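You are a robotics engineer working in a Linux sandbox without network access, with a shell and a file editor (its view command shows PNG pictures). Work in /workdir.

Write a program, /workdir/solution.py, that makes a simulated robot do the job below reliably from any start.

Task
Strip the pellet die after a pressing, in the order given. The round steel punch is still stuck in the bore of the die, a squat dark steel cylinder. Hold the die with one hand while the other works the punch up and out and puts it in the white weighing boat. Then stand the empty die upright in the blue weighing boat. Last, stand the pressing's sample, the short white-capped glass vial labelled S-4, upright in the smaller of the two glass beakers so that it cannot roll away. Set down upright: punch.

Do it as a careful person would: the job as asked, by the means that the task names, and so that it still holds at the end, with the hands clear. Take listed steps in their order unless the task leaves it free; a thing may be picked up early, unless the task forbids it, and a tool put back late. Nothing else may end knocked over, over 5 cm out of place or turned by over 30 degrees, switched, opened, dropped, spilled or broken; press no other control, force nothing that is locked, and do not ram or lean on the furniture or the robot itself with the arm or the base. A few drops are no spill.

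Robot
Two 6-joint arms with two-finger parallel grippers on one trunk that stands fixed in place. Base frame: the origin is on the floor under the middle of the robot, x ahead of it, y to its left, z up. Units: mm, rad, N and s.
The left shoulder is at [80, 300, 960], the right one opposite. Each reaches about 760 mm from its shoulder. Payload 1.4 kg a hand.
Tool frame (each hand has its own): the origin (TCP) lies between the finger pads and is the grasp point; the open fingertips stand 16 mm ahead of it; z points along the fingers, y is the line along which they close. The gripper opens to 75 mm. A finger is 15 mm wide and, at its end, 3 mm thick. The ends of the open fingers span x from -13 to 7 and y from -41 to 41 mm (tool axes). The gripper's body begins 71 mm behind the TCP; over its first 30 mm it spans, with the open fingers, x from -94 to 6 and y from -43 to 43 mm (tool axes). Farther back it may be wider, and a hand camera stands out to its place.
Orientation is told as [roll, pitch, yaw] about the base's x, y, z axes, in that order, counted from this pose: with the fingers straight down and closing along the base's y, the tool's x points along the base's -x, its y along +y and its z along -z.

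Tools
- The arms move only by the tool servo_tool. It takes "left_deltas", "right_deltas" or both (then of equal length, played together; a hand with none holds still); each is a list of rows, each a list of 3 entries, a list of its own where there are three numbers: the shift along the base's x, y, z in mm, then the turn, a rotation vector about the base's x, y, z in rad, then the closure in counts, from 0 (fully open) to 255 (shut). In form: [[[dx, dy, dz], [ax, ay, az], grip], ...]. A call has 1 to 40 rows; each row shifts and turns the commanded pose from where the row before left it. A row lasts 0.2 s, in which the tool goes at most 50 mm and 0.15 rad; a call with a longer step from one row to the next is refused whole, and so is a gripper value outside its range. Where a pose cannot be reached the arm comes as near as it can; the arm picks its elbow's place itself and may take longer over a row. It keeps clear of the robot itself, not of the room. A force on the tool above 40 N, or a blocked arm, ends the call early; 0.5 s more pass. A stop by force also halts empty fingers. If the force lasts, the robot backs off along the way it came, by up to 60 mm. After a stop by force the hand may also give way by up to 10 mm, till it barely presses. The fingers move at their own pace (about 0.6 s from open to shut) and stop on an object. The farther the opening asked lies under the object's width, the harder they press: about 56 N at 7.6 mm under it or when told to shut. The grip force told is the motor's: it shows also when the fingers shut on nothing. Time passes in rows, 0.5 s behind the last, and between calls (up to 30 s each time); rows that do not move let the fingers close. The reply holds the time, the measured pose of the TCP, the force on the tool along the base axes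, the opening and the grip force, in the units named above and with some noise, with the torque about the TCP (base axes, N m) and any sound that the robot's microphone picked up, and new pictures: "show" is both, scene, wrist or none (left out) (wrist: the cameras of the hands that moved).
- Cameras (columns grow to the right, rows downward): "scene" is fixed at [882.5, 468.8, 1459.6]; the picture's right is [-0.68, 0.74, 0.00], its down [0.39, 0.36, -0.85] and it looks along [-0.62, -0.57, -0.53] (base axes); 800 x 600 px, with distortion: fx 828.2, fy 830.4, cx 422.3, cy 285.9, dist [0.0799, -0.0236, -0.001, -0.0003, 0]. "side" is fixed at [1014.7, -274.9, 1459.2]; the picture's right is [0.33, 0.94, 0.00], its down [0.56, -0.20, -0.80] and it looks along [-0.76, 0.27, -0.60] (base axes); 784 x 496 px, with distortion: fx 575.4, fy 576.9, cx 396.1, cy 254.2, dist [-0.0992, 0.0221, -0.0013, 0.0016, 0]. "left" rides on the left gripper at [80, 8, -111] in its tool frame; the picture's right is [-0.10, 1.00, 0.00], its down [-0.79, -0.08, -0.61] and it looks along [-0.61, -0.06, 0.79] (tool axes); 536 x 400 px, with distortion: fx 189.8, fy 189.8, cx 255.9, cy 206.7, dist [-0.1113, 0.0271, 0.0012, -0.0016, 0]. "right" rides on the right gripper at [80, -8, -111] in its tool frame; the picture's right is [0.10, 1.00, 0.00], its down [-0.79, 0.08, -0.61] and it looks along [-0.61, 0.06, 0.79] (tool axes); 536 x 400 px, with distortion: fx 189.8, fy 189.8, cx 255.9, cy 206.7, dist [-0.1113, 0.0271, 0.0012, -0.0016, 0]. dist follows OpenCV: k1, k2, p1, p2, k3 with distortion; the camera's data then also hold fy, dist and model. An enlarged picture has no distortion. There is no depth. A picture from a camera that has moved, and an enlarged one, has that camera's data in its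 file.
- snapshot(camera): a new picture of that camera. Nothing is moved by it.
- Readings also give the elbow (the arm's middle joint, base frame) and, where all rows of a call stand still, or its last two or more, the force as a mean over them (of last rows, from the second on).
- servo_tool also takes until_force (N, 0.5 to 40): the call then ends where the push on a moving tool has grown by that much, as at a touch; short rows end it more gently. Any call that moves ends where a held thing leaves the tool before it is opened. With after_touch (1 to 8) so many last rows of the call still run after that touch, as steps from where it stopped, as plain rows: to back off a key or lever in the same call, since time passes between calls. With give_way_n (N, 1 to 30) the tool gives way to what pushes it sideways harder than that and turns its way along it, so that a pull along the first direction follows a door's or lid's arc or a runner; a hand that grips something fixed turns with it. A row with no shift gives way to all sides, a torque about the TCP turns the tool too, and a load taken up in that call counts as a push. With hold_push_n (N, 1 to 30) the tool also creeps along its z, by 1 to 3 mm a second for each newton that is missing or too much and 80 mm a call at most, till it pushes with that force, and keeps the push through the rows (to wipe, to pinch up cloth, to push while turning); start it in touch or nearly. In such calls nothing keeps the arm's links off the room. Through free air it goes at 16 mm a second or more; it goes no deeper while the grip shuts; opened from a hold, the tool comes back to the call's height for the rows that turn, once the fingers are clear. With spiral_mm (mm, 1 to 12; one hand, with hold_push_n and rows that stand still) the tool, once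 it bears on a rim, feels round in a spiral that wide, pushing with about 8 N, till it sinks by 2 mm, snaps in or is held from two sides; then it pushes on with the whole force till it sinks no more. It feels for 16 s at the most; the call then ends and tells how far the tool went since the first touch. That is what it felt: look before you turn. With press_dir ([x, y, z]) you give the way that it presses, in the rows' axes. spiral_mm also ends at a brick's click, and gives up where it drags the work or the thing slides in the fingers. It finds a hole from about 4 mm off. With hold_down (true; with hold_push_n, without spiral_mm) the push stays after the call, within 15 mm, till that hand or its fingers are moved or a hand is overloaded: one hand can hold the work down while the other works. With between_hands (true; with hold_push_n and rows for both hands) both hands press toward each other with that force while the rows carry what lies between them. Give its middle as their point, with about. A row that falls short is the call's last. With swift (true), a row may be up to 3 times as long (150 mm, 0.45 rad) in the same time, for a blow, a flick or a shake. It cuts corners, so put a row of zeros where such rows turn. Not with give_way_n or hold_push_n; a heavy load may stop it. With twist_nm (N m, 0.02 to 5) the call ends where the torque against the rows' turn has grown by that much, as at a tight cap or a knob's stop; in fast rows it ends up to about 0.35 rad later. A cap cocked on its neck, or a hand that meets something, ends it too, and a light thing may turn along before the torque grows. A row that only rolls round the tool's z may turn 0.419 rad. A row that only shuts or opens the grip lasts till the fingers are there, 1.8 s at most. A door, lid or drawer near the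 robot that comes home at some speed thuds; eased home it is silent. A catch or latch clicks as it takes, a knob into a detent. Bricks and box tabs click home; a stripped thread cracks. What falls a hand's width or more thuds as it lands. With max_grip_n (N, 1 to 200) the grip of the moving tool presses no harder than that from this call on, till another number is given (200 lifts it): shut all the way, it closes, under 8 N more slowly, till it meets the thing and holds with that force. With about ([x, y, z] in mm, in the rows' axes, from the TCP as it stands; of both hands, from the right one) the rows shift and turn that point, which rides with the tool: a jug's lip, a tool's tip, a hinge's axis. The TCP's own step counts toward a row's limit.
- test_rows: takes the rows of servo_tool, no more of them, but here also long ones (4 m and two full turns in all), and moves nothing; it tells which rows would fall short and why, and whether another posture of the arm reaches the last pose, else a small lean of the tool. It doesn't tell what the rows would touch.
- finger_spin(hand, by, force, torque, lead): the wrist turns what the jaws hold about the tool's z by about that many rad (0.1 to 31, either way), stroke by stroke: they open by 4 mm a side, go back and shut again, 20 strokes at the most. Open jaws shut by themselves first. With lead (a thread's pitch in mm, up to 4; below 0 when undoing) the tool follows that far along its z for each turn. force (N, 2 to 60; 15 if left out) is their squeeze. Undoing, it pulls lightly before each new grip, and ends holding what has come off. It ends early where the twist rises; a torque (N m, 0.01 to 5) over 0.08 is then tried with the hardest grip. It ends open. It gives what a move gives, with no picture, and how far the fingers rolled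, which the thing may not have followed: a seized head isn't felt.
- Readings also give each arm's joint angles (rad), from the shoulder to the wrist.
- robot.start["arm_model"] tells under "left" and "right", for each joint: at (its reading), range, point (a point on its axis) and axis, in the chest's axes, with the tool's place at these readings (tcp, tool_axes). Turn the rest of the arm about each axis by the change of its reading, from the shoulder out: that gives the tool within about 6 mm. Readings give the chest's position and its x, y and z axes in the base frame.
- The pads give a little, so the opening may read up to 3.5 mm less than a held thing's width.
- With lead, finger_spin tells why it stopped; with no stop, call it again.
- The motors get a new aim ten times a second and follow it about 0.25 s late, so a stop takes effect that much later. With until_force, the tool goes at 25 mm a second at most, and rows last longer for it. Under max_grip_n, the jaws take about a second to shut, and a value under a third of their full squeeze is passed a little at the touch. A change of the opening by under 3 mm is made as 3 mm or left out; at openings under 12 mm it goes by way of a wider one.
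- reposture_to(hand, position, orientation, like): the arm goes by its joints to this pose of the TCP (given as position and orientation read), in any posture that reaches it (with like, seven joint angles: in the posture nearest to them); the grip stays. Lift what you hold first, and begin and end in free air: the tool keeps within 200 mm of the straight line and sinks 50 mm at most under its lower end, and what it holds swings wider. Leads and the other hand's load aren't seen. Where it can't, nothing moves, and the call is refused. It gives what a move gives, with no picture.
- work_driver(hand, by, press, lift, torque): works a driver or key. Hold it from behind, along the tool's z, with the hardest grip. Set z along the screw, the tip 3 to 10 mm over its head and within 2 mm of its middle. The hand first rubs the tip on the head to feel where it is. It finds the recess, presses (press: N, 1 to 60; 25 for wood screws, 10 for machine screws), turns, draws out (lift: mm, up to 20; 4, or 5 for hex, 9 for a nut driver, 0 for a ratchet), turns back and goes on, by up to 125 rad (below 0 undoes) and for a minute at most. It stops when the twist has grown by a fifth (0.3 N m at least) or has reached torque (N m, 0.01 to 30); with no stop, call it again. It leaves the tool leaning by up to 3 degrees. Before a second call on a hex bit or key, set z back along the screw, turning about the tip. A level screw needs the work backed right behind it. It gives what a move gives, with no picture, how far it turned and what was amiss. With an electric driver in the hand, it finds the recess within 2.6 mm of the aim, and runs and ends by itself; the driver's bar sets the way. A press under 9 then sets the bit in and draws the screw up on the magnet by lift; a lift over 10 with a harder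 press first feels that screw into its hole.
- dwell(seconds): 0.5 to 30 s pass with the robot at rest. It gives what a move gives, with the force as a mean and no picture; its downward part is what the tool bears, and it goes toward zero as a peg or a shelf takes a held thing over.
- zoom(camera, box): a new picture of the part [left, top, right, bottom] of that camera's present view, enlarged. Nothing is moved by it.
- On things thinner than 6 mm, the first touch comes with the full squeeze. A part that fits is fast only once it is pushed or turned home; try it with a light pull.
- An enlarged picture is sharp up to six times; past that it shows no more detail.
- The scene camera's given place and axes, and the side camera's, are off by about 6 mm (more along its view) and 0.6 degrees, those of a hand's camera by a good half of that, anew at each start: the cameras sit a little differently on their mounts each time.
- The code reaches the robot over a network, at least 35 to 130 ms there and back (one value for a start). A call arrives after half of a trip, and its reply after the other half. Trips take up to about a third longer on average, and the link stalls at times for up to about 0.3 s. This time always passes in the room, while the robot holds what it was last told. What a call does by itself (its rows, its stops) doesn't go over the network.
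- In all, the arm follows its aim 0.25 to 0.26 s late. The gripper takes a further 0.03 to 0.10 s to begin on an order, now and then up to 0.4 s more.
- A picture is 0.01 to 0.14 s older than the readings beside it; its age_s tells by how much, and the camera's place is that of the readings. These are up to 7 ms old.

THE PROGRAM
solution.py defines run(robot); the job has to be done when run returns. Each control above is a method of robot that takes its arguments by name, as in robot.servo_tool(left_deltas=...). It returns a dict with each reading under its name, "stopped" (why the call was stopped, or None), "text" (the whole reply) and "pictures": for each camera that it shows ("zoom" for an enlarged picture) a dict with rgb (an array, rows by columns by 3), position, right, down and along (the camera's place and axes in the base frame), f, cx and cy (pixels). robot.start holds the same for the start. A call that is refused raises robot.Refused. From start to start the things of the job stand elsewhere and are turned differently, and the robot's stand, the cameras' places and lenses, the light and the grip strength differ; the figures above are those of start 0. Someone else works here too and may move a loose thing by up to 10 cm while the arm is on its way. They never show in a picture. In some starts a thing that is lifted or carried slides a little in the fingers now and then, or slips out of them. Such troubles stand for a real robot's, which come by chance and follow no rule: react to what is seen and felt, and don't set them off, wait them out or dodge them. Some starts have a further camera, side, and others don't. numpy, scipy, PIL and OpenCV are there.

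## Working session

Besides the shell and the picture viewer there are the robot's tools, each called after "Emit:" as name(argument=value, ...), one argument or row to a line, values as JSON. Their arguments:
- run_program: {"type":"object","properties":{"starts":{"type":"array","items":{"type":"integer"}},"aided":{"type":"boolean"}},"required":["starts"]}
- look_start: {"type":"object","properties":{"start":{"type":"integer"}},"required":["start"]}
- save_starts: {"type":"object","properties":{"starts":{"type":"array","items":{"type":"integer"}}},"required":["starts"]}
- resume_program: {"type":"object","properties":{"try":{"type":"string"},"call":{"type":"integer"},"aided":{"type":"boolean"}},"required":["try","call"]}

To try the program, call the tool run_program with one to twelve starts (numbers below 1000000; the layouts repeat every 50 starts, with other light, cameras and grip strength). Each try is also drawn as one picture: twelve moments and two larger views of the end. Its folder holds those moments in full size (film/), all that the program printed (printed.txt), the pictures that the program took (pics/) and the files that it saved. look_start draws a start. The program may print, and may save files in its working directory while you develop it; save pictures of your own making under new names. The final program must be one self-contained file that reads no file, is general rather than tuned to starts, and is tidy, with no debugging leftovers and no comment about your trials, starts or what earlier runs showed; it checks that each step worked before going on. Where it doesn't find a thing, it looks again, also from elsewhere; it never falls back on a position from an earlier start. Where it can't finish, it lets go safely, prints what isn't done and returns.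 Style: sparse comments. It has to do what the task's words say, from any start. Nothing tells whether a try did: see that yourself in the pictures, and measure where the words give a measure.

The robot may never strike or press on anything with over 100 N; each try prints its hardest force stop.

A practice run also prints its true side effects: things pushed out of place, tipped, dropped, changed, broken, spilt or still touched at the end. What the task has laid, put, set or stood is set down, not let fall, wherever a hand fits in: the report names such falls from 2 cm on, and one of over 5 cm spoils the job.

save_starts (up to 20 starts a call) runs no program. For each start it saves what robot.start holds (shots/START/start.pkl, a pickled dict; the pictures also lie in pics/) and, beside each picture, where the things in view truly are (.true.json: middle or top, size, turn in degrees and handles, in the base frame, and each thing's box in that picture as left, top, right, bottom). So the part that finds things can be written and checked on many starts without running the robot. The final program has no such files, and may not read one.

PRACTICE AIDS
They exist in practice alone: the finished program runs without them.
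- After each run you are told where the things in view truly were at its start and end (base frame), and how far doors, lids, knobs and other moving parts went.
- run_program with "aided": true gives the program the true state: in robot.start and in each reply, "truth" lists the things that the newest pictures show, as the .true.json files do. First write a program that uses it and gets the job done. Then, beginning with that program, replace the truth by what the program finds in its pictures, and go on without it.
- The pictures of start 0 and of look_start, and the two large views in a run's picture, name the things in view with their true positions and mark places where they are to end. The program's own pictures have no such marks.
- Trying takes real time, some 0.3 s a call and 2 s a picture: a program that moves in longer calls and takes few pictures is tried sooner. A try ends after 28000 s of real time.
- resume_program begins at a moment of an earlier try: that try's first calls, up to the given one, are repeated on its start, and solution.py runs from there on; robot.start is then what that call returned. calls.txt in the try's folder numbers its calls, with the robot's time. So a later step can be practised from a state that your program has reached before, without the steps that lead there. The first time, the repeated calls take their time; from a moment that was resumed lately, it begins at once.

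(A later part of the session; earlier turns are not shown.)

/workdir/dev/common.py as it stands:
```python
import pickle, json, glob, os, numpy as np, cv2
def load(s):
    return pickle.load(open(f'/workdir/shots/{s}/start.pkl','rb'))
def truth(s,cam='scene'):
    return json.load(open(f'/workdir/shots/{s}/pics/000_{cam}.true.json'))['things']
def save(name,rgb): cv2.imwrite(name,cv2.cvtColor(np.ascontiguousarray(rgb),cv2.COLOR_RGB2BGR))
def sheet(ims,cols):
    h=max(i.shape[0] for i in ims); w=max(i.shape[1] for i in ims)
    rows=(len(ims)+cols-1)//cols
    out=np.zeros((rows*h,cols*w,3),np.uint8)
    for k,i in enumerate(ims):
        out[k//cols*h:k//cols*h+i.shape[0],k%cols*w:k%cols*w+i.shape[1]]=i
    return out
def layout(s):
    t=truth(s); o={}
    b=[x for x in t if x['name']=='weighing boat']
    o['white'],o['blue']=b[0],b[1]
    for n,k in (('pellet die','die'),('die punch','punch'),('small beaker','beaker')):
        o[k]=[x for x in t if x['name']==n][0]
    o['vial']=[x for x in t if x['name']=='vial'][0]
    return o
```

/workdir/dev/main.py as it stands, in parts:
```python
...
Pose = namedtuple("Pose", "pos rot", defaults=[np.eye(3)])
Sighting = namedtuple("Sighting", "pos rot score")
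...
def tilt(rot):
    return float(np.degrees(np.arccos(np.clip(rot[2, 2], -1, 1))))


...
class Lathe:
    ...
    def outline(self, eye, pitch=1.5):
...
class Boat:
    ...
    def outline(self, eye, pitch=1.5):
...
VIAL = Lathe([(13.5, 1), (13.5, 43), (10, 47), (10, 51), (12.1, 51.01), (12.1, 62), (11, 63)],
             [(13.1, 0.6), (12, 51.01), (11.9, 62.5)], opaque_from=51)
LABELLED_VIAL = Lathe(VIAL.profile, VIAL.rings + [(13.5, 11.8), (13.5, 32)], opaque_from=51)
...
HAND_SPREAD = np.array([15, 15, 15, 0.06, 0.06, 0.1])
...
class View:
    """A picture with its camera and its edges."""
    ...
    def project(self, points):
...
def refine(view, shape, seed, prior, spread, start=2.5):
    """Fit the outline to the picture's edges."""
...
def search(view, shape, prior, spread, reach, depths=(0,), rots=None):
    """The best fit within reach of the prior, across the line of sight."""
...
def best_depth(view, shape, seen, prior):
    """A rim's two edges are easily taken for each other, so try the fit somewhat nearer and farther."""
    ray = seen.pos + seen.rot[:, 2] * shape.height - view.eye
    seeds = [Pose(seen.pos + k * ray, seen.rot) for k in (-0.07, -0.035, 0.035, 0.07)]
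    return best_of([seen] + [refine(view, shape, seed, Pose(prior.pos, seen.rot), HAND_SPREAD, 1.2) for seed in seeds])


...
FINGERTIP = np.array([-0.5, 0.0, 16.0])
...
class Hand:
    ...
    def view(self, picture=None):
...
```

```bash
cd /workdir; sed -n 960,1332p dev/main.py
```

```text
    def check_hold(self, hand):
        """Measure anew how the cargo sits in the fingers."""
        cargo, hold = hand.cargo, hand.hold
        shape = LABELLED_VIAL if hand.held is self.vial else hand.held.shape
        view = self.picture(hand, middle_of(shape, cargo), 48)
        view.eye, view.axes = hand.eye + hand.mount, hand.eye_axes
        seen = refine(view, shape, hold, hold, HELD_SPREAD / [8, 1, 8, 1, 12, 1], 1.5)
        swings = [turn([0, a, 0]) @ hold.rot for a in np.arange(-0.3, 0.31, 0.1)]
        slid = search(view, shape, hold, HELD_SPREAD, 15, (-8, 0, 8), swings)
        if slid.score > seen.score + 0.07:
            seen = slid
        if seen.score > 0.35:
            hand.hold = Pose(seen.pos, seen.rot)

    # Choosing poses

    def rating(self, hand, poses, opening, obstacles):
        """At most 1; above 0 where all the poses are in reach and the hand is clear of everything."""
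        ease = 1.0
        for pose in poses:
            ease = min(ease, hand.ease(pose))
            if ease <= 0:
                return ease - 2
        spheres, other = np.vstack([placed(hand_spheres(round(opening)), pose) for pose in poses]), self.other(hand)
        gap = min(clearance(spheres, obstacles), gap_between(spheres, placed(other.spheres(), other.pose)) - 15)
        over_bench = (spheres[:, 2] - spheres[:, 3]).min() - BENCH
        wrist = joints_for(hand.side, poses[0])[4:]
        return min(ease, gap / 25, (over_bench - 2) / 4) - 0.03 * np.abs(wrist).sum()

    def stations(self, grasp):
        """The poses from which the hand looks on its way to the grasp, and the grasp."""
        top = grasp.pos[2] - BENCH
        back = np.interp(lean_of(grasp.rot), [-40, 15, 34, 55], [-0.3, 0.3, 0.3, 1])
        return [shifted(grasp, 60 * back, max(50, 120 - top)), shifted(grasp, 25 * back, max(30, 80 - top)),
                shifted(grasp, 12 * back, 10), grasp]

    def pick_rating(self, hand, where, grip, heading, lean, obstacles):
        missed = sum(miss.hand is hand and apart(miss.pos, where.pos) < 15 and abs(miss.heading - heading) < 20
                     for miss in self.misses)
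        poses = self.stations(grip.pose(where, heading, lean))[::-1]
        rating = self.rating(hand, poses, grip.opening, obstacles)
        return min(rating, rating * 0.7 ** missed) - 0.1 * missed

    def place_rating(self, hand, pose, thing, obstacles, rim):
        return self.rating(hand, [pose, shifted(pose, up=rim + 12)], 2 * thing.shape.radius + 10, obstacles)

    def plan_transfer(self, thing, grip, spots, vessel=None, hands=None):
        """How well, and with which hand, heading and lean, the thing is best taken to one of those spots."""
        beside = self.obstacles(thing, *(v for v in self.vessels if thing.is_in(v)))
        there, rim = self.obstacles(thing, vessel), vessel.shape.height if vessel else 0
        headings = (np.degrees(bearing_of(thing.pose.rot)) + np.arange(0, 360, 10)) % 360 - 180
        options = []
        for lean in grip.leans:
            hold = grip.hold(lean)
            landings = [landing(thing.shape, hold, spot, h, grip is thing.laying) for spot in spots for h in HEADINGS[::2]]
            for hand in hands or self.hands:
                pick, heading = max((self.pick_rating(hand, thing.pose, grip, h, lean, beside), h) for h in headings)
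                place = max((self.place_rating(hand, pose, thing, there, rim) for pose in landings if pick > -1), default=-2)
                rating = min(pick, place, 0.75) + 0.02 * (pick + place)
                options.append((rating - 0.012 * (abs(lean) - grip.leans[0]) * thing.upright, rating, hand.name, heading, lean))
        _, rating, name, heading, lean = max(options)
        return Plan(rating, grip, getattr(self, name), heading, lean)

    def plan_landing(self, hand, spot, vessel=None, lying=False):
        """How well, and at which heading, the hand can put its cargo there; what is laid has to be easy to stand up."""
        thing, obstacles, options = hand.held, self.obstacles(vessel), []
        for heading in HEADINGS[::4] if lying else HEADINGS:
            pose = hand.landing(spot, heading, lying)
            swing = np.linalg.norm(turn_of(pose.rot @ hand.pose.rot.T))
            rating = self.place_rating(hand, pose, thing, obstacles, vessel.shape.height if vessel else 0)
            if lying and rating > 0:
                thing.pose = Pose(pose.pos + pose.rot @ hand.hold.pos, pose.rot @ hand.hold.rot)
                righting = self.plan_transfer(thing, thing.righting, self.handy_spots(hand, thing)[::2], hands=[hand])
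                rating = min(rating, max(righting.rating, righting.rating / 20))
            if swing < 2.6:
                options.append((rating - 0.02 * swing, heading))
        return max(options, default=(-2, 0))

    def plan_pull(self, spot, puller):
        """How well the hands fit round the die at that spot; the holder's heading and the puller's."""
        obstacles, choices = self.obstacles(self.die), []
        for hand, grip in ((self.other(puller), HOLD_DIE), (puller, PULL_PUNCH)):
            options = [(self.pick_rating(hand, Pose(spot), grip, h, grip.leans[0], obstacles), h)
                       for h in HEADINGS[HEADINGS * hand.side <= -30]]
            choices.append(options)
        pairs = [(min(a, b, (45 - skew) / 25) - 0.002 * skew, h, k)
                 for a, h in choices[0] for b, k in choices[1] for skew in [abs(abs(h - k) - 180)]]
        return max(pairs)

    def free_spots(self, thing, near):
        """Clear places in the part of the bench that things first stood on, the near and the well inside first."""
        front = min(x for x, _ in self.footings) + 25
        known = cv2.convexHull(np.array(self.footings + [(front, y) for _, y in self.footings], np.float32))
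        obstacles = self.obstacles(thing)

        def inside(spot):
            return min(cv2.pointPolygonTest(known, tuple(spot[:2]), True), 20)

        spots = [on_bench(near[:2] + [x, y]) for x in range(-240, 241, 20) for y in range(-240, 241, 20)]
        spots = [spot for spot in spots if inside(spot) > -25
                 and all(apart(spot, middle) > thing.shape.radius + radius + 25 for middle, radius, _ in obstacles)]
        return sorted(spots, key=lambda spot: apart(spot, near) - 2 * inside(spot))

    def handy_spots(self, hand, thing):
        """A few clear places, from beside the thing to where this hand turns most freely."""
        middle = hand.cargo.pos[:2] if hand.carrying else thing.obstacle.middle
        lists = [self.free_spots(thing, middle + share * (hand.home.pos[:2] - middle)) for share in (0, 0.4, 0.8)]
        return [spot for spots in lists for spot in spots[:13:12]]

    # Handling

    def approach(self, hand, thing, grip, heading, lean, where, stages):
        """Go through those stations, looking at each; returns the thing's pose as this hand sees it."""
        self.misses.append(Miss(thing, thing.pos, hand, heading))
        for stage in stages:
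            station = self.stations(grip.pose(where, heading, lean))[stage]
            if stage == 0:
                hand.opening = grip.opening
                path = self.route(hand, station, 35)
            elif stage == 1:
                path = [shifted(station, up=hand.pose.pos[2] - station.pos[2]), station]
            else:
                path = [station]
            self.move({hand: path}, (45, 20, 12, 6)[stage], within=(6, 3, 2.5, 1.3)[stage])
            if stage < 3:
                where = self.sight(hand, thing, where, (33, 12, 6)[stage])
                if where is None:
                    raise Setback(f"the {thing.name} isn't where it was")
        self.misses.pop()
        return where

    def close_on(self, hand, thing, grip, where):
        self.grip(hand, 0, grip.force)
        if abs(hand.width - grip.width + 1) > 4:
            self.grip(hand, grip.opening)
            raise Setback(f"the fingers missed the {thing.name}")
        hand.take(thing, where)

    def pick(self, thing, plan):
        """Lift the thing as planned; returns the hand that carries it."""
        rating, grip, hand, heading, lean = plan
        if rating < (-0.3 if grip is thing.lift else -0.65):
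            raise Impasse(f"no hand has room and reach to move the {thing.name}")
        where = self.approach(hand, thing, grip, heading, lean, thing.pose, range(4))
        bias, grasp = hand.bias, hand.pose
        self.close_on(hand, thing, grip, where)
        hand.carrying = True
        self.play({hand: hand.rows([shifted(grasp, up=14)], 7, load=thing.shape.weight)})
        self.move({hand: [shifted(grasp, up=14)]}, 7, within=4)
        hand.load = float(np.clip(hand.bearing(bias), 0, 9))
        self.check_hold(hand)
        return hand

    def set_down(self, hand, pose, gap):
        """Lower the cargo until it bears on what is under it, and let go."""
        self.move({hand: [shifted(pose, up=5)]}, 8, within=1.3)
        self.play({hand: hand.rows([shifted(pose, up=-1)], 1.5, load=-0.6)})
        above = hand.pose.pos[2] - pose.pos[2]
        if above > 7:
            raise Setback(f"the {hand.held.name} doesn't go all the way down")
        hand.held.pose, hand.held.dropped = Pose(hand.cargo.pos - above * UP, pose.rot @ hand.hold.rot), False
        self.let_go(hand, gap)

    def let_go(self, hand, gap):
        """Open and rise. Fingers that wedge against a wall would lift it, so they shut and try again higher up."""
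        here, opening, force = hand.pose, min(hand.width + gap, OPEN), hand.held.lift.force
        hand.release()
        self.grip(hand, opening)
        for rise in (2.5, 5, 7.5, 10):
            if hand.width > opening - 0.8:
                break
            self.grip(hand, 0, force)
            self.move({hand: [shifted(here, up=rise)]}, 3, within=1)
            self.grip(hand, opening)
        hand.load = 0.0
        self.move({hand: [shifted(here, up=50)]}, 12)

    def pose_in(self, hand, vessel, spot, heading, height):
        """The hand's pose with its cargo that high over the spot; in the beaker the fingers have to fit in as well."""
        pose = hand.landing(on_bench(spot, height), heading)
        if vessel is not self.beaker:
            return pose
        lean, tips = lean_of(pose.rot), pose.pos + pose.rot @ FINGERTIP
        past = (tips - spot) @ forward(pose.rot)
        too_deep = BENCH + BEAKER.height - (18.5 - 0.2 * lean) - tips[2]
        return shifted(pose, -np.clip(0.48 * (lean - 14.5) - past, 0, 8), max(too_deep, 0))

    def sight_vessel(self, hand, vessel):
        """Carry the cargo low to the vessel's side; returns the vessel's pose and the heading for it."""
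        for attempt in range(4):
            rating, heading = self.plan_landing(hand, on_bench(vessel.pos, hand.held.seat), vessel)
            if rating < -0.3:
                raise Setback(f"the {hand.name} hand doesn't get at the {vessel.name}")
            low = hand.landing(on_bench(vessel.pos, 34 if vessel.shape is BOAT else 15), heading)
            looks = [shifted(low, back, 0, side * aside) for back, aside in ((25, 70), (60, 55)) for side in (1, -1)]
            routes = [self.route(hand, look, 18) for look in looks if hand.ease(look) > 0.1]
            routes.sort(key=lambda route: 2 * route[-1].pos[2] + apart(route[-1].pos, hand.pose.pos))
            routes.append(self.route(hand, low, 18))
            self.move({hand: routes[min(attempt % 2, len(routes) - 1)]}, 25)
            where = self.sight(hand, vessel, vessel.pose, 30)
            if where:
                return where, heading
            if not self.locate(vessel, wide=False):
                break
        raise Setback(f"the {vessel.name} isn't where it was")

    def put(self, hand, vessel):
        """Stand the cargo in the vessel."""
        vessel.pose, heading = self.sight_vessel(hand, vessel)
        self.check_hold(hand)
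        over = self.pose_in(hand, vessel, vessel.pos, heading, vessel.shape.height + 8)
        self.move({hand: self.route(hand, over, 11) + [over]}, 18, within=4)
        if vessel is self.beaker:
            self.move({hand: [self.pose_in(hand, vessel, vessel.pos, heading, 22)]}, 14, within=2)
        where = self.sight(hand, vessel, vessel.pose, 10)
        if where is None:
            raise Setback(f"the {vessel.name} isn't where it was")
        vessel.pose = where
        self.check_hold(hand)
        self.set_down(hand, self.pose_in(hand, vessel, where.pos, heading, hand.held.seat), 3.5 if vessel is self.beaker else 13)

    def put_aside(self, hand, spots):
        """Put the cargo on one of those spots, else back where it was; what is held crosswise is laid."""
        lying, options = tilt(DOWN @ hand.hold.rot) > 68, []
        for spot in spots:
            options.append((*self.plan_landing(hand, spot, lying=lying), spot))
            if options[-1][0] > 0.4:
                break
        rating, heading, spot = max(options, key=lambda option: option[0], default=(-1, 0, None))

        def goal():
            return hand.landing(spot, heading, lying) if rating > -0.3 else hand.taken_at

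        over = shifted(goal(), up=15)
        self.move({hand: self.route(hand, over, 20) + [over]}, 25, within=3)
        self.check_hold(hand)
        self.set_down(hand, goal(), 13)

    def pull(self, puller, bias, length):
        """Draw the punch straight up while the other hand presses the die to the bench."""
        holder = self.other(puller)
        start, steady, steady_bias = puller.pose, holder.pose, holder.bias
        force, rise = PUNCH.weight, 0.0
        for stroke in range(40):
            twist = turn(UP * 0.06 * (-1) ** stroke * (force > 2 * PUNCH.weight))
            axis = start.pos + start.rot @ puller.hold.pos
            goal = Pose(axis + twist @ (start.pos - axis) + (rise + 7) * UP, twist @ start.rot)
            puller.load = force
            self.play({puller: puller.rows([goal], 3, bias=bias),
                       holder: holder.rows([steady], load=-force - 1, bias=steady_bias)})
            gained = puller.pose.pos[2] - start.pos[2] - rise
            rise += gained
            if rise > length:
                return
            force = np.clip(force + np.clip(1 - gained / 5, -1, 1), PUNCH.weight, 25)
        raise Setback("the punch won't come out")

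    # The steps of the job

    def roomier_spot(self, puller, rating):
        """A place for the die where both hands get at it better, if there is one."""
        best, found = rating + 0.15, None
        for spot in self.free_spots(self.die, self.die.pos)[:150]:
            rating = self.plan_pull(spot, puller)[0] - apart(spot, self.die.pos) / 2000
            if rating > best:
                best, found = rating, spot
            if best > 0.75:
                break
        return found

    def strip(self):
        die = self.die
        puller = self.left if self.white.pos[1] > die.pos[1] else self.right
        holder = self.other(puller)
        rating, hold_heading, pull_heading = self.plan_pull(die.pos, puller)
        spot = self.roomier_spot(puller, rating) if rating < 0.45 else None
        if spot is not None:
            self.put_aside(self.pick(die, self.plan_transfer(die, die.lift, [spot])), [spot])
            return
        if rating < 0:
            raise Impasse("the hands don't fit round the die")
        rise = die.shape.height - PUNCH.height - PUNCH_SEAT
        head = PULL_PUNCH._replace(height=PULL_PUNCH.height + rise)
        hold = holder, die, HOLD_DIE, hold_heading, HOLD_DIE.leans[0]
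        held_at = self.approach(*hold, die.pose, (0, 1))
        pulled_at = self.approach(puller, die, head, pull_heading, head.leans[0], die.pose, range(4))
        bias = puller.bias
        self.close_on(puller, self.punch, head, Pose(pulled_at.pos + (PUNCH_SEAT + rise) * UP))
        self.close_on(holder, die, HOLD_DIE, self.approach(*hold, held_at, (2, 3)))
        out = shifted(puller.pose, up=50 - rise)
        self.punch.pose = die.pose
        self.pull(puller, bias, 42 - rise)
        die.shape, puller.carrying, puller.load = DIE, True, PUNCH.weight
        self.move({puller: [out] + self.route(puller, shifted(out, 85, -46), 12, out)}, 20)
        self.put(puller, self.white)

    def set_upright(self, thing):
        """Stand the thing on a free place; if no hand can do that from how it lies, lay it down anew."""
        if thing.is_in(self.beaker):
            raise Impasse(f"the {thing.name} leans in the beaker, where the fingers don't get at it")
        plans = []
        for grip in (thing.righting, thing.laying):
            plans += [self.plan_transfer(thing, grip, self.handy_spots(hand, thing), hands=[hand]) for hand in self.hands]
            plan = max(plans, key=lambda plan: plan.rating)
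            if plan.rating > 0 or thing.upright:
                break
        spots = self.handy_spots(plan.hand, thing)
        self.put_aside(self.pick(thing, plan), spots)

    def advance(self, thing, vessel):
        stuck = self.die.shape is not DIE
        thing = self.pinning[0] if self.pinning else self.die if stuck else thing
        if self.pinning or not thing.upright:
            self.set_upright(thing)
        elif stuck:
            self.strip()
        else:
            plan = self.plan_transfer(thing, thing.lift, [on_bench(vessel.pos, thing.seat)], vessel)
            self.put(self.pick(thing, plan), vessel)

    def clear_hands(self):
        """Set down what is carried, let go and draw back."""
        for hand in sorted(self.hands, key=lambda hand: (hand.carrying, -hand.pose.pos[2])):
            if hand.carrying:
                self.put_aside(hand, self.handy_spots(hand, hand.held))
            elif hand.held:
                self.play({hand: hand.rows([hand.pose], load=0.0)})
                self.let_go(hand, 22)
            self.park(hand)

    def left_to_do(self):
        return [(thing, vessel) for thing, vessel in self.chores
                if not (thing.is_in(vessel) and thing.upright) or thing in self.pinning
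                or thing.dropped and vessel.shape is BOAT]

    def work(self):
        self.move({hand: [shifted(hand.pose, up=100), hand.home] for hand in self.hands}, 45)
        for hand in self.hands:
            self.calibrate(hand)
        for _ in range(ROUNDS):
            try:
                self.clear_hands()
                self.take_stock()
                if not self.left_to_do():
                    return
                self.advance(*self.left_to_do()[0])
            except Setback as setback:
                print(f"Setback: {setback}.")
        raise Impasse("too many setbacks")

    def give_up(self):
        """Draw back; what finds no better place is lowered where it is."""
        for attempt in range(3):
            try:
                for hand in self.hands:
                    if hand.carrying and attempt:
                        self.move({hand: [shifted(hand.pose, up=BENCH - hand.cargo.pos[2])]}, 8)
                        self.let_go(hand, 13)
                self.clear_hands()
                return
            except (Setback, self.robot.Refused) as setback:
                print(f"Setback: {setback}.")


def run(robot):
    job = Job(robot)
    try:
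        job.work()
        print("Done: the punch, the die and the vial stand in their places.")
    except (Impasse, Setback, robot.Refused) as reason:
        job.give_up()
        undone = ", ".join(f"{thing.name} into the {vessel.name}" for thing, vessel in job.left_to_do())
        print(f"Stopped because {reason}. Not done: {undone or 'the last check'}.")
```

```bash
cd /workdir; ls runs/023_start34 runs/023_start34/film; grep -n "" runs/023_start34/log.txt | sed -n 1,400p | grep -n -i "vial\|setback\|miss" | head -50; sed -n 158,172p runs/023_start34/calls.txt | cut -c1-260
```

```text
runs/023_start34:
calls.txt
film
film.png
log.txt
looks0.jpg
looks1.jpg
looks2.jpg
looks3.jpg
looks4.jpg
looks5.jpg
pics
printed.txt
rec.pkl
solution.py

runs/023_start34/film:
00_0s.png
01_15s.png
02_29s.png
03_52s.png
04_75s.png
05_92s.png
06_116s.png
07_138s.png
08_174s.png
09_218s.png
10_255s.png
11_301s.png
23:23:  4.5 #23   look[13] scene VIAL 0.62 [ 468.9 -149.9  861.4] d [1.9 1.1 2.4] tilt 0.7 | true [ 460. -150.  890.] tilt 0
24:24:  4.5 #24   look[14] scene VIAL 0.29 [376.8  57.6 858.5] d [-2.2  0.6 -0.5] tilt 1.6 | true [ 460. -150.  890.] tilt 0
25:25:  4.5 #25   look[15] scene VIAL 0.33 [350.6  48.2 864.1] d [-4.4 -0.8  5.1] tilt 1.6 | true [ 460. -150.  890.] tilt 0
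26:26:  4.5 #26   look[16] scene VIAL 0.27 [338.9 161.9 867.7] d [-6.1 -1.1  8.7] tilt 4.4 | true [ 460. -150.  890.] tilt 0
27:27:  4.5 #27   look[17] scene VIAL 0.36 [ 776.4 -173.9  858.3] d [ 1.4  1.1 -0.7] tilt 0.1 | true [ 460. -150.  890.] tilt 0
28:28:  4.5 #28   look[18] scene VIAL 0.32 [329.3  37.9 856.7] d [-1.7 -3.1 -2.3] tilt 0.9 | true [ 460. -150.  890.] tilt 0
29:29:  4.5 #29   look[19] scene VIAL 0.28 [ 441.1 -171.3  851.1] d [ 6.1  3.7 -7.9] tilt 3.4 | true [ 460. -150.  890.] tilt 0
30:30:  4.5 #31   look[20] side VIAL 0.65 [ 471.8 -147.1  864.9] d [ 2.8 -4.1  5.9] tilt 0.9 | true [ 460. -150.  890.] tilt 0
31:31:  4.5 #31 locate vial = True 
32:32:  4.5 #31 take_stock = None blue boat [610.6  68.4 860. ] | white boat [473.5 158.  860. ] | small beaker [563.8 -42.1 859. ] | die [508.6  49.8 860. ] | vial [ 469.5 -142.9  859. ]
65:65: 46.9 #59   look[30] scene VIAL 0.66 [ 472.  -146.9  866.1] d [ 2.5 -4.   7.1] tilt 1.2 | true [ 460. -150.  890.] tilt 0
66:66: 46.9 #59 locate vial = True 
67:67: 46.9 #59 take_stock = None blue boat [608.  67. 860.] | white boat [472.1 157.7 860. ] | small beaker [561.1 -50.5 859. ] | die [444.7 -27.8 860. ] | vial [ 465.7 -151.9  859. ]
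118:118:108.6 #113   look[45] scene VIAL 0.58 [ 466.4 -152.5  859. ] d [ 0.7 -0.7  0. ] tilt 1.0 | true [ 460. -150.  890.] tilt 0
119:119:108.6 #113 locate vial = True 
122:122:108.6 #114 take_stock = None blue boat [607.5  66.8 860. ] | white boat [472.8 157.5 860. ] | small beaker [561.7 -50.3 859. ] | die [444.3 -27.9 860. ] | vial [ 466.1 -152.1  859. ] | punch [469.9 158.3 863. ]
171:171:148.4 #153   look[59] scene VIAL 0.60 [ 467.8 -150.7  861. ] d [1.7 1.4 2. ] tilt 0.6 | true [ 460. -150.  890.] tilt 0
172:172:148.4 #153 locate vial = True 
175:175:148.4 #154 take_stock = None blue boat [607.6  67.9 860. ] | white boat [472.8 157.4 860. ] | small beaker [561.1 -50.5 859. ] | die [606.9  67.6 867. ] | vial [ 465.9 -151.9  859. ] | punch [469.9 158.3 863. ]
176:176:148.4 #154 > advance vial small beaker
177:177:148.4 #154 plan_transfer vial g57 ([561.1 -50.5 864. ]) small beaker = (0.79 g57 right 20.00 42) 
178:178:148.4 #154 > pick vial (0.79 g57 right 20.00 42)
179:179:148.4 #154 > approach right vial 20 42 [0, 1, 2, 3]
180:180:153.0 #156   look[61] right VIAL 0.63 [ 464.1 -150.5  859. ] d [-1.8  1.4 -0. ] tilt 0.2 | true [ 460. -150.  890.] tilt 0
181:181:154.2 #158   look[62] right VIAL 0.64 [ 465.8 -152.8  857.2] d [-0.1 -0.9 -1.8] tilt 0.2 | true [ 460. -150.  890.] tilt 0
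182:182:156.1 #161   look[63] right VIAL 0.52 [ 466.7 -153.5  861.8] d [ 0.8 -1.6  2.8] tilt 0.9 | true [ 460. -150.  890.] tilt 0
188:188:164.9 #169 ! pick the fingers missed the vial
189:189:164.9 #169 ! advance the fingers missed the vial
200:200:169.1 #176   look[68] scene VIAL 0.11 [ 462.4 -136.5  853.9] d [-3.5 15.4 -5.1] tilt 3.9 | true [ 589. -108.  874.] tilt 94
201:201:169.1 #177   look[69] side VIAL 0.10 [ 476.8 -150.   857.6] d [10.9  1.9 -1.4] tilt 3.5 | true [ 589. -108.  874.] tilt 94
202:202:169.1 #178   study[70] scene vial [ 415.  -128.4  868. ] axis [0.2, 0.57, 0.8] 0.24 | true [ 589. -108.  874.] tilt 94
203:203:169.1 #179   study[71] side vial [413.6 -94.7 871.2] axis [0.27, -0.79, 0.55] 0.28 | true [ 589. -108.  874.] tilt 94
204:204:169.1 #181   study[72] scene vial [630.5 -96.8 880. ] axis [-0.96, -0.27, -0.01] 0.54 | true [ 589. -108.  874.] tilt 94
205:205:169.1 #182   study[73] scene vial [627.1 -98.  879.5] axis [-0.95, -0.3, -0.07] 0.56 | true [ 589. -108.  874.] tilt 94
206:206:169.1 #183   study[74] scene vial [ 364.4 -190.   867.3] axis [-0.67, 0.01, 0.74] 0.31 | true [ 589. -108.  874.] tilt 94
207:207:169.1 #184   study[75] scene vial [ 362.5 -263.7  866.7] axis [-0.62, 0.01, 0.78] 0.30 | true [ 589. -108.  874.] tilt 94
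208:208:169.1 #185   study[76] scene vial [380.2  44.9 873.1] axis [0.34, -0.94, 0.0] 0.31 | true [ 589. -108.  874.] tilt 94
209:209:169.1 #187   study[77] side vial [ 344.5 -239.8  919.1] axis [0.0, -0.01, -1.0] 0.44 | true [ 589. -108.  874.] tilt 94
210:210:169.1 #188   study[78] side vial [627.4 -98.2 882.5] axis [-0.93, -0.36, -0.0] 0.50 | true [ 589. -108.  874.] tilt 94
211:211:169.1 #189   study[79] side vial [ 318.5 -212.5  874.5] axis [0.69, -0.72, -0.01] 0.41 | true [ 589. -108.  874.] tilt 94
212:212:169.1 #190   study[80] side vial [ 346.3 -241.4  918. ] axis [-0.0, -0.0, -1.0] 0.44 | true [ 589. -108.  874.] tilt 94
213:213:169.1 #191   study[81] side vial [563.6  29.5 867.6] axis [0.16, -0.67, 0.73] 0.36 | true [ 589. -108.  874.] tilt 94
215:215:196.8 #193   study[82] right vial [619.6 -97.9 876.3] axis [-0.94, -0.34, -0.02] 0.71 | true [ 589. -108.  874.] tilt 94
217:217:201.4 #194 locate vial = True 
220:220:201.4 #195 take_stock = None blue boat [607.6  67.9 860. ] | white boat [472.8 157.4 860. ] | small beaker [561.6 -50.3 859. ] | die [606.8  67.6 867. ] | vial [621.4 -97.2 874.4] TILT 91 | punch [469.9 158.3 863. ]
221:221:201.4 #195 > advance vial small beaker
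222:222:201.4 #195 > set_upright vial
223:223:201.4 #195 plan_transfer vial g38 ([498.6 -92.5 860. ] [478.6 -52.5 860. ] [483.2  64.5 860. ] [483.2   4.5 860. ] [507.7  81.5 860. ] [507.7   1.5 860. ]) = (-0.03 g38 left 9.72 -50) 
224:224:201.4 #195 plan_transfer vial g38 ([498.6 -92.5 860. ] [478.6 -52.5 860. ] [ 483.2 -119.5  860. ] [ 523.2 -119.5  860. ] [ 487.7 -126.5  860. ] [487.7 -66.5 860. ]) = (0.27 g38 right 9.72 -50) 
225:225:201.4 #195 > pick vial (0.27 g38 right 9.72 -50)
158 154.2 s zoom
159 155.3 s servo_tool
160 156.1 s servo_tool
161 156.1 s zoom
162 157.2 s servo_tool
163 158.0 s servo_tool
164 158.7 s servo_tool
165 159.5 s servo_tool
166 160.2 s servo_tool
167 161.0 s servo_tool
168 163.9 s servo_tool
169 164.9 s servo_tool
170 166.2 s servo_tool
171 169.1 s servo_tool
172 169.1 s zoom
```

```bash
cd /workdir; cat dev/wrap.py; cat dev/plan.py; cat lg lg2
```

```text
import sys, pickle, time, traceback, functools
import main
from main import *
from common import save, sheet
np.set_printoptions(precision=1,suppress=True,linewidth=200)
LOG=open('log.txt','w'); IMS=[]; S=dict(clock=0,truth=None,ctx='',n=0); REC=[]
def P(*a): print('%5.1f #%d'%(S['clock'],S['n']),*a,file=LOG,flush=True)
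def overlay(view,shape,s,text):
    im=(255*(view.rgb/255.)**.75).astype(np.uint8)
    local,_=shape.outline(s.rot.T@(view.eye-s.pos),pitch=2.5)
    for u in view.project(s.pos+local@s.rot.T): cv2.circle(im,(int(round(u[0])),int(round(u[1]))),1,(255,0,0),-1)
    im=cv2.resize(im,(400,300),interpolation=cv2.INTER_AREA)
    cv2.putText(im,text,(4,16),0,0.5,(255,255,0),2); return im
def shape_name(shape):
    for k in ('DIE','PUNCH','VIAL','BEAKER','BOAT','LABELLED_VIAL'):
        if shape is getattr(main,k): return k
    return type(shape).__name__ if not isinstance(shape,Lathe) else 'LOADED%d'%(shape.height-59)
_search=main.search
def search(view,shape,prior,spread,reach,*a,**k):
    s=_search(view,shape,prior,spread,reach,*a,**k); name=shape_name(shape)
    kind='held' if spread is main.HELD_SPREAD else 'look'
    P(f'  {kind}[{len(IMS)}]',S['cam'],name,'%.2f'%s.score,s.pos,'d',s.pos-prior.pos,'tilt %.1f'%tilt(s.rot),truth_of(name,s))
    IMS.append(overlay(view,shape,s,f'{len(IMS)} {S["cam"]} {kind} {name} {s.score:.2f}'))
    REC.append(dict(name=name,kind=kind,cam=S['cam'],jpg=cv2.imencode('.png',view.rgb)[1],geo=(view.eye,view.axes,view.focal,view.centre),prior=tuple(prior),reach=reach,s=tuple(s),truth=S['truth']))
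    S['best']=s
    return s
main.search=search
_bd=main.best_depth
def best_depth(view,shape,seen,prior):
    s=_bd(view,shape,seen,prior)
    if np.linalg.norm(s.pos-seen.pos)>1.5: P('  DEPTH',shape_name(shape),'%.2f -> %.2f'%(seen.score,s.score),s.pos-seen.pos)
    return s
main.best_depth=best_depth
def truth_of(name,s):
    key={'DIE':'pellet die','PUNCH':'die punch','VIAL':'vial','LABELLED_VIAL':'vial','BEAKER':'small beaker','BOAT':'weighing boat'}.get(name,'pellet die' if name[:4]=='LOAD' else None)
    c=[t for t in S['truth'] or [] if t['name']==key]
    if not c: return ''
    t=min(c,key=lambda t:apart(t['centre'],s.pos)); return f"| true {np.array(t['centre'])} tilt {t.get('tilt')}"
class Spy:
    def __init__(s,robot): s.r=robot; s.start=robot.start; s.Refused=robot.Refused
    def __getattr__(s,k):
        f=getattr(s.r,k)
        def call(**a):
            t=time.time(); r=f(**a); S['n']+=1; S[k]=S.get(k,0)+time.time()-t; S['r']=r
            if r.get('clock'): S['clock']=r['clock']
            if 'camera' in a: S['cam']=a['camera']; S['truth']=r.get('truth')
            if r.get('stopped'): P('STOPPED',r['stopped'])
            if k=='servo_tool' and 'sound' in r['text'].lower(): P('TEXT',[l for l in r['text'].split('\n') if 'sound' in l.lower()])
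            return r
        return call
def show(v):
    if isinstance(v,(Hand,Thing)): return v.name
    if isinstance(v,Grip): return 'g%g'%v.height
    if isinstance(v,Sighting): return f'{v.pos} axis {v.rot[:,2].round(2).tolist()} {v.score:.2f}'
    if isinstance(v,Pose): return str(v.pos)
    if isinstance(v,float): return '%.2f'%v
    if isinstance(v,(tuple,list)): return '('+' '.join(map(show,v))+')'
    return str(v)
def trace(name,before=False,after=None):
    f=getattr(Job,name,None)
    if f is None: return
    def g(self,*a,**k):
        if before: P('>',name,*[show(x) for x in a if isinstance(x,(Hand,Thing,Plan,Pose,float,int))])
        try: r=f(self,*a,**k)
        except (Setback,Impasse) as e:
            if before: P('!',name,e)
            raise
        if not before and sys._getframe(1).f_code.co_name!='plan_landing': P(name,*map(show,a),'=',show(r),after(self,*a) if after else '')
        return r
    setattr(Job,name,g)
for n in ('put_aside','strip','advance','pick','put','pull','let_go','park','set_down','set_upright','give_up','from_above'): trace(n,True)
trace('take_stock',after=lambda j:' | '.join(f'{t.name} {t.pos}'+('' if t.upright else ' TILT %d'%tilt(t.pose.rot)) for t in j.things if t.pose))
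trace('look_for_punch_in_die',after=lambda j:shape_name(j.die.shape))
for n in ('locate','plan_transfer','roomier_spot'): trace(n)
trace('grip',after=lambda j,h,*a:f'width {h.width} force {S["r"][h.name+"_gripper_force"]}')
trace('calibrate',after=lambda j,h:h.mount)
trace('check_hold',after=lambda j,h:f'hold {h.hold.pos} swing {np.degrees(np.arctan2(h.hold.rot[0,2],-h.hold.rot[2,2])):.1f} side {np.degrees(h.hold.rot[1,2]):.1f} w {h.width} load {h.load:.1f}')
_move=Job.move
def move(self,paths,step=30.0,within=None):
    n=S['n']; S['hist']=[]
    try: _move(self,paths,step,within)
    finally:
      for h,p in paths.items():
        e=h.pose.pos-p[-1].pos
        if np.linalg.norm(e)>(within*1.5 if within else 15):
            P('  MOVE off',h.name,e,'calls',S['n']-n,'q',np.degrees(h.read))
            qt=h.reading_at(p[-1])
            for x in S['hist'][-6:]: P('      dq',(x[h][0]-qt)*1000,'lag',(x[h][1]-x[h][0])*1000,x[h][2])
Job.move=move
_play=Job.play
def play(self,rows,**o):
    _play(self,rows,**o); S.setdefault('hist',[]).append({h:(h.read,h.aim,S['r'][h.name+'_force']) for h in self.hands})
    if S.get('verbose') or sys._getframe(1).f_code.co_name in('pull','put','set_down','grip'): P('   at',*[f'{h.name} {h.pose.pos} tilt {180-tilt(h.pose.rot):.1f} load {h.load:.1f}' for h in rows])
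Job.play=play
_approach=Job.approach
def approach(self,hand,thing,grip,heading,lean,where,stages):
    P('> approach',hand.name,thing.name,'%d %d'%(heading,lean),list(stages)); r=_approach(self,hand,thing,grip,heading,lean,where,stages)
    if 3 in stages: P('  arrived',hand.pose.pos-grip.pose(r,heading,lean).pos,'shift',hand.shift,'err',np.degrees(hand.error))
    return r
Job.approach=approach
_resting=Job.resting
def resting(self,view,thing,seen):
    if sys._getframe(1).f_code.co_name=='<genexpr>' and S.get('studied') is not view and (_resting(self,view,thing,seen) or seen.score<LIKELY):
        S['studied']=view
        IMS.append(overlay(view,thing.shape,seen,f'{len(IMS)} {S["cam"]} study {thing.name} {seen.score:.2f}')); P(f'  study[{len(IMS)-1}]',S['cam'],thing.name,show(seen),truth_of(shape_name(thing.shape),seen))
    return _resting(self,view,thing,seen)
Job.resting=resting
try: import faults; faults.install(S,P)
except ImportError: pass
def run(robot):
    t=time.time(); import os; P('cwd',os.getcwd())
    try: main.run(Spy(robot))
    finally:
        P('end; real',round(time.time()-t),{k:round(S.get(k,0)) for k in ('servo_tool','zoom','snapshot')})
        for k in range(0,len(IMS),20): cv2.imwrite(f'looks{k//20}.jpg',cv2.cvtColor(sheet(IMS[k:k+20],5),cv2.COLOR_RGB2BGR))
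        pickle.dump(REC,open('rec.pkl','wb'))
PLAN={
 206:[('vial','look',45)],
}
#!/bin/bash
# compact log view
cd /workdir/runs; for d in "$@"; do echo "== $d"; grep -vE ' at (left|right)|locate .* = True|> park|grip |calibrate|OpenFingers|look\[|held\[|> let_go|> set_down|weigh|> advance|> pick|> pull|> strip|dq ' $d/log.txt | sed 's/= None//; s/  */ /g' | cut -c1-230; done
#!/bin/bash
# very compact log view: lg2 RUN [from-pattern]
./lg $1 | awk "/${2:-cwd}/{f=1} f" | grep -vE '! (advance|set_upright|strip)|check_hold|arrived|MOVE off.*calls 1' | sed -E 's/take_stock blue boat (\[[^|]*) \| white boat (\[[^|]*) \|.*\| (die.*)/stock B\1 W\2 \3/; s/\(\[.*\]\) /  /; s/ 860\. ?\]/]/g' | awk '/study/{n++; if(n>4) next} !/study/{n=0} /plan_transfer/{m++; if(m>4) next} !/plan_transfer/{m=0} 1' | cut -c1-180
```

```bash
cd /workdir; sed -n 180,199p runs/023_start34/log.txt | cut -c1-250; ls runs/023_start34/pics | head -100 | tr '\n' ' ' | cut -c1-600; cat runs/023_start34/printed.txt | head -20
```

```text
153.0 #156   look[61] right VIAL 0.63 [ 464.1 -150.5  859. ] d [-1.8  1.4 -0. ] tilt 0.2 | true [ 460. -150.  890.] tilt 0
154.2 #158   look[62] right VIAL 0.64 [ 465.8 -152.8  857.2] d [-0.1 -0.9 -1.8] tilt 0.2 | true [ 460. -150.  890.] tilt 0
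156.1 #161   look[63] right VIAL 0.52 [ 466.7 -153.5  861.8] d [ 0.8 -1.6  2.8] tilt 0.9 | true [ 460. -150.  890.] tilt 0
161.0 #167   arrived [-0.3 -0.   1. ] shift [ 4.7 -1.7 -0. ] err [-0.2 -0.  -0.3 -0.7  1.3  0.8]
163.9 #168    at right [ 457.1 -155.1  928.5] tilt 42.0 load 0.0
163.9 #168 grip right 0 20 = None width 0.0 force 0.2
164.9 #169    at right [ 457.2 -155.2  928.5] tilt 42.0 load 0.0
164.9 #169 grip right 46 = None width 46.2 force 0.0
164.9 #169 ! pick the fingers missed the vial
164.9 #169 ! advance the fingers missed the vial
164.9 #169 > park left
164.9 #169 > park right
169.1 #172   look[64] scene BOAT 0.67 [607.5  67.8 859.8] d [-0.1 -0.1 -0.2] tilt 0.3 | true [599.  68. 870.] tilt 0
169.1 #172 locate blue boat = True 
169.1 #173   look[65] scene BOAT 0.70 [472.4 157.3 859.6] d [-0.4 -0.1 -0.4] tilt 0.2 | true [464. 158. 870.] tilt 0
169.1 #173 locate white boat = True 
169.1 #174   look[66] scene BEAKER 0.61 [564.3 -48.7 861.7] d [3.3 1.8 2.7] tilt 0.7 | true [553. -48. 898.] tilt 0
169.1 #174 locate small beaker = True 
169.1 #175   look[67] scene DIE 0.73 [607.9  68.  868.4] d [1.1 0.4 1.4] tilt 0.3 | true [599.  68. 887.] tilt 0
169.1 #175 locate die = True 
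000_left.json 000_left.png 000_right.json 000_right.png 000_scene.json 000_scene.png 000_side.json 000_side.png 003_zoom.json 003_zoom.png 005_zoom.json 005_zoom.png 006_scene.json 006_scene.png 007_zoom.json 007_zoom.png 008_scene.json 008_scene.png 009_zoom.json 009_zoom.png 010_scene.json 010_scene.png 011_zoom.json 011_zoom.png 012_zoom.json 012_zoom.png 013_zoom.json 013_zoom.png 014_zoom.json 014_zoom.png 015_zoom.json 015_zoom.png 016_zoom.json 016_zoom.png 017_zoom.json 017_zoom.png 018_side.json 018_side.png 019_zoom.json 019_zoom.png 020_scene.json 020_scene.png 021_zoom.json 021_zoo
Setback: the fingers missed the vial.
Setback: the vial doesn't go all the way down.
Setback: the vial doesn't go all the way down.
Done: the punch, the die and the vial stand in their places.
```

View /workdir/runs/023_start34/film/08_174s.png

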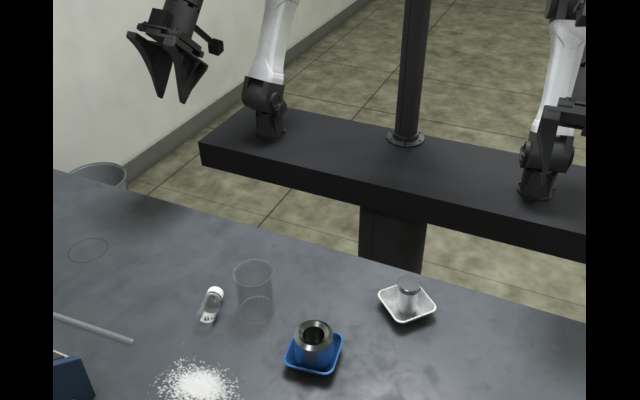

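```bash
cd /workdir; cat > dev/t30.py <<'E'
import sys,glob,pickle,re
sys.path.insert(0,'/workdir/dev')
from main import *
np.set_printoptions(precision=1,suppress=True,linewidth=200)
rows=[]
for d in sorted(glob.glob('/workdir/runs/02[0-3]_*')):
    L=open(d+'/log.txt').read().split('\n'); rec=pickle.load(open(d+'/rec.pkl','rb'))
    held=[r for r in rec if r['kind']=='held' and r['name']=='LABELLED_VIAL']; k=0; plan=None
    for i,l in enumerate(L):
        m=re.search(r'> pick vial \(\S+ g(\d+) (\w+) (\S+) (\S+)\)',l)
        if m: plan=m.groups(); looks=[]
        if plan and re.search(r'look\[\d+\] (left|right) VIAL',l): looks.append(re.search(r'VIAL (\S+) .* d (\[.*?\])',l).groups())
        if 'held[' in l and 'LABELLED_VIAL' in l:
            r=held[k]; k+=1
            if plan and plan[0]=='57':
                pos,rot,sc=r['s']; tip=rot.T@(FINGERTIP-pos)
                print(d[-11:],plan[1:], 'score %.2f'%sc,'height %.1f past %.1f'%(tip[2],tip[0]), 'lean %.0f'%np.degrees(np.arctan2(rot[2,0],-rot[2,2])), looks[-1])
            plan=None
E
python dev/t30.py
```

```text
20_start206 ('right', '20.00', '24') score 0.53 height 54.0 past 2.2 lean 23 ('0.69', '[ 0.2  1.1 -0.4]')
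20_start206 ('right', '0.00', '24') score 0.58 height 53.7 past 0.9 lean 23 ('0.73', '[ 0.9 -1.4 -0.4]')
/020_start3 ('right', '10.00', '20') score 0.60 height 55.7 past 3.0 lean 19 ('0.72', '[-0.2  0.3 -0.4]')
/020_start6 ('right', '10.00', '26') score 0.55 height 56.1 past 0.4 lean 25 ('0.59', '[ 0.5 -0.9 -0.7]')
/020_start7 ('right', '20.00', '30') score 0.54 height 56.0 past 2.9 lean 30 ('0.68', '[-1.4  2.3 -0.9]')
/020_start8 ('right', '10.00', '32') score 0.44 height 55.8 past 0.2 lean 32 ('0.58', '[ 0.4 -0.6 -0.9]')
/020_start9 ('right', '20.00', '22') score 0.53 height 52.8 past 0.9 lean 22 ('0.68', '[ 1.   0.7 -0.1]')
021_start11 ('right', '20.00', '34') score 0.51 height 52.4 past 5.7 lean 32 ('0.65', '[ 0.9 -0.1 -0.6]')
021_start12 ('right', '10.00', '36') score 0.48 height 52.8 past 4.0 lean 34 ('0.63', '[ 0.5  0.2 -0.5]')
021_start13 ('right', '10.00', '22') score 0.52 height 53.8 past 2.3 lean 21 ('0.66', '[ 0.2  0.2 -0.2]')
021_start14 ('right', '10.00', '26') score 0.56 height 55.1 past 3.0 lean 26 ('0.65', '[ 0.1  0.  -0.5]')
021_start15 ('right', '10.00', '36') score 0.52 height 55.0 past 6.5 lean 34 ('0.61', '[-0.1 -0.1 -1. ]')
021_start16 ('right', '20.00', '28') score 0.55 height 54.2 past 2.7 lean 28 ('0.70', '[0.  0.9 0. ]')
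021_start18 ('right', '-10.00', '22') score 0.34 height 52.4 past 6.7 lean 6 ('0.64', '[ 0.7 -2.3 -0.8]')
021_start19 ('right', '20.00', '20') score 0.51 height 56.5 past 0.4 lean 20 ('0.66', '[ 1.5 -1.5 -1.6]')
021_start20 ('right', '20.00', '22') score 0.43 height 57.6 past 2.8 lean 22 ('0.67', '[ 0.9 -0.3 -0.2]')
021_start21 ('right', '10.00', '28') score 0.55 height 55.3 past 1.9 lean 28 ('0.65', '[ 0.4 -0.1  0.1]')
022_start22 ('right', '20.00', '20') score 0.55 height 56.0 past 1.7 lean 20 ('0.71', '[ 0.2 -0.3 -0.7]')
022_start23 ('right', '20.00', '28') score 0.49 height 57.7 past 2.8 lean 28 ('0.68', '[ 1.  -0.8 -0.8]')
022_start24 ('right', '10.00', '30') score 0.56 height 57.4 past 2.5 lean 30 ('0.68', '[ 0.5  0.1 -0.2]')
022_start25 ('right', '10.00', '20') score 0.57 height 55.3 past 1.0 lean 20 ('0.68', '[ 0.4 -1.2 -0.2]')
022_start26 ('right', '20.00', '38') score 0.53 height 60.7 past 4.6 lean 39 ('0.65', '[ 0.9 -0.2 -0.2]')
022_start27 ('right', '10.00', '22') score 0.56 height 55.6 past 1.9 lean 22 ('0.62', '[ 0.2  0.5 -0.5]')
022_start28 ('right', '10.00', '20') score 0.56 height 53.7 past 1.5 lean 19 ('0.69', '[-0.1  0.5 -0.3]')
022_start29 ('right', '20.00', '24') score 0.39 height 57.1 past 2.5 lean 24 ('0.67', '[ 0.3 -0.3 -0.3]')
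022_start30 ('right', '10.00', '20') score 0.54 height 56.6 past 2.1 lean 20 ('0.67', '[-0.   0.1 -0.8]')
022_start31 ('right', '10.00', '20') score 0.54 height 56.7 past 2.4 lean 20 ('0.69', '[-0.   0.4 -0.5]')
023_start32 ('right', '20.00', '24') score 0.53 height 55.1 past 2.6 lean 24 ('0.69', '[-0.1  0.2 -0.2]')
023_start33 ('right', '20.00', '36') score 0.50 height 52.6 past 5.1 lean 33 ('0.64', '[ 0.7 -0.9 -0.6]')
023_start34 ('right', '30.00', '40') score 0.45 height 56.7 past 3.2 lean 40 ('0.56', '[ 1.1 -0.  -0.4]')
023_start35 ('right', '10.00', '28') score 0.51 height 56.0 past 3.7 lean 28 ('0.59', '[ 0.2 -0.1 -0.6]')
023_start36 ('right', '60.00', '20') score 0.40 height 59.3 past 14.8 lean 1 ('0.70', '[ 0.   0.3 -0.3]')
023_start37 ('right', '10.00', '20') score 0.47 height 54.6 past 1.9 lean 20 ('0.62', '[ 1.   0.3 -0.4]')
023_start38 ('right', '20.00', '32') score 0.52 height 52.3 past 4.2 lean 31 ('0.69', '[ 0.8 -1.3 -0.6]')
023_start39 ('right', '20.00', '40') score 0.47 height 55.0 past 3.5 lean 39 ('0.59', '[ 0.5 -1.  -0. ]')
023_start52 ('right', '10.00', '36') score 0.50 height 52.6 past 3.9 lean 34 ('0.59', '[ 0.9 -1.6 -0.3]')
023_start54 ('right', '100.00', '20') score 0.36 height 60.5 past 3.9 lean 19 ('0.50', '[-0.7  2.6 -2.6]')
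```

```bash
cd /workdir; cat > dev/t31.py <<'E'
import sys,glob,pickle,re
sys.path.insert(0,'/workdir/dev')
from main import *
np.set_printoptions(precision=1,suppress=True,linewidth=200)
rec=pickle.load(open('/workdir/runs/023_start34/rec.pkl','rb'))
rec=[r for r in rec if r['name']=='VIAL' and r['cam']=='right' and r['kind']=='look']
def view_of(r):
    rgb=cv2.imdecode(r['jpg'],1); eye,axes,focal,centre=r['geo']
    return View(dict(rgb=rgb,position=eye,right=axes[0],down=axes[1],along=axes[2],f=focal[0],fy=focal[1],cx=centre[0]+.5,cy=centre[1]+.5))
def ov(view,shape,s):
    im=cv2.resize((255*(view.rgb/255.)**.75).astype(np.uint8),None,fx=2,fy=2,interpolation=cv2.INTER_CUBIC)
    local,_=shape.outline(s.rot.T@(view.eye-s.pos),pitch=1.5)
    for u in view.project(s.pos+local@s.rot.T): cv2.circle(im,(int(round(2*u[0]+.5)),int(round(2*u[1]+.5))),1,(255,0,0),-1)
    return im[100:800,300:750]
r=rec[2]; v=view_of(r); prior=Pose(*r['prior']); ims=[ov(v,VIAL,Sighting(*r['s']))]
for shape in (VIAL,LABELLED_VIAL):
    for k in (-0.07,-0.035,0,0.035):
        ray=prior.pos+[0,0,63]-v.eye
        s=refine(v,shape,Pose(prior.pos+k*ray),prior,HAND_SPREAD); print(k,s.pos-prior.pos,round(s.score,2),round(tilt(s.rot),1))
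    s=search(v,shape,prior,HAND_SPREAD,6,np.linspace(-3.6,3.6,5)); s=best_depth(v,shape,s,prior); print('search',s.pos-prior.pos,round(s.score,2)); ims.append(ov(v,shape,s))
ims.append(ov(v,VIAL,prior))
cv2.imwrite('dev/a.png',np.hstack(ims)[...,::-1])
E
python dev/t31.py
```

```text
-0.07 [ 1.  -1.6  1.4] 0.44 0.3
-0.035 [ 0.8 -1.6  2.8] 0.52 0.9
0 [ 0.8 -1.6  2.7] 0.51 0.9
0.035 [ 0.8 -1.6  2.7] 0.51 0.9
search [ 0.7 -1.7  2.8] 0.53
-0.07 [ 0.3 -1.9 -0.8] 0.32 1.1
-0.035 [ 1.  -1.6  2.5] 0.46 1.3
0 [ 0.9 -1.6  2.6] 0.45 1.3
0.035 [ 1.  -1.6  2.6] 0.45 1.3
search [ 0.1 -1.8  3.4] 0.47
```

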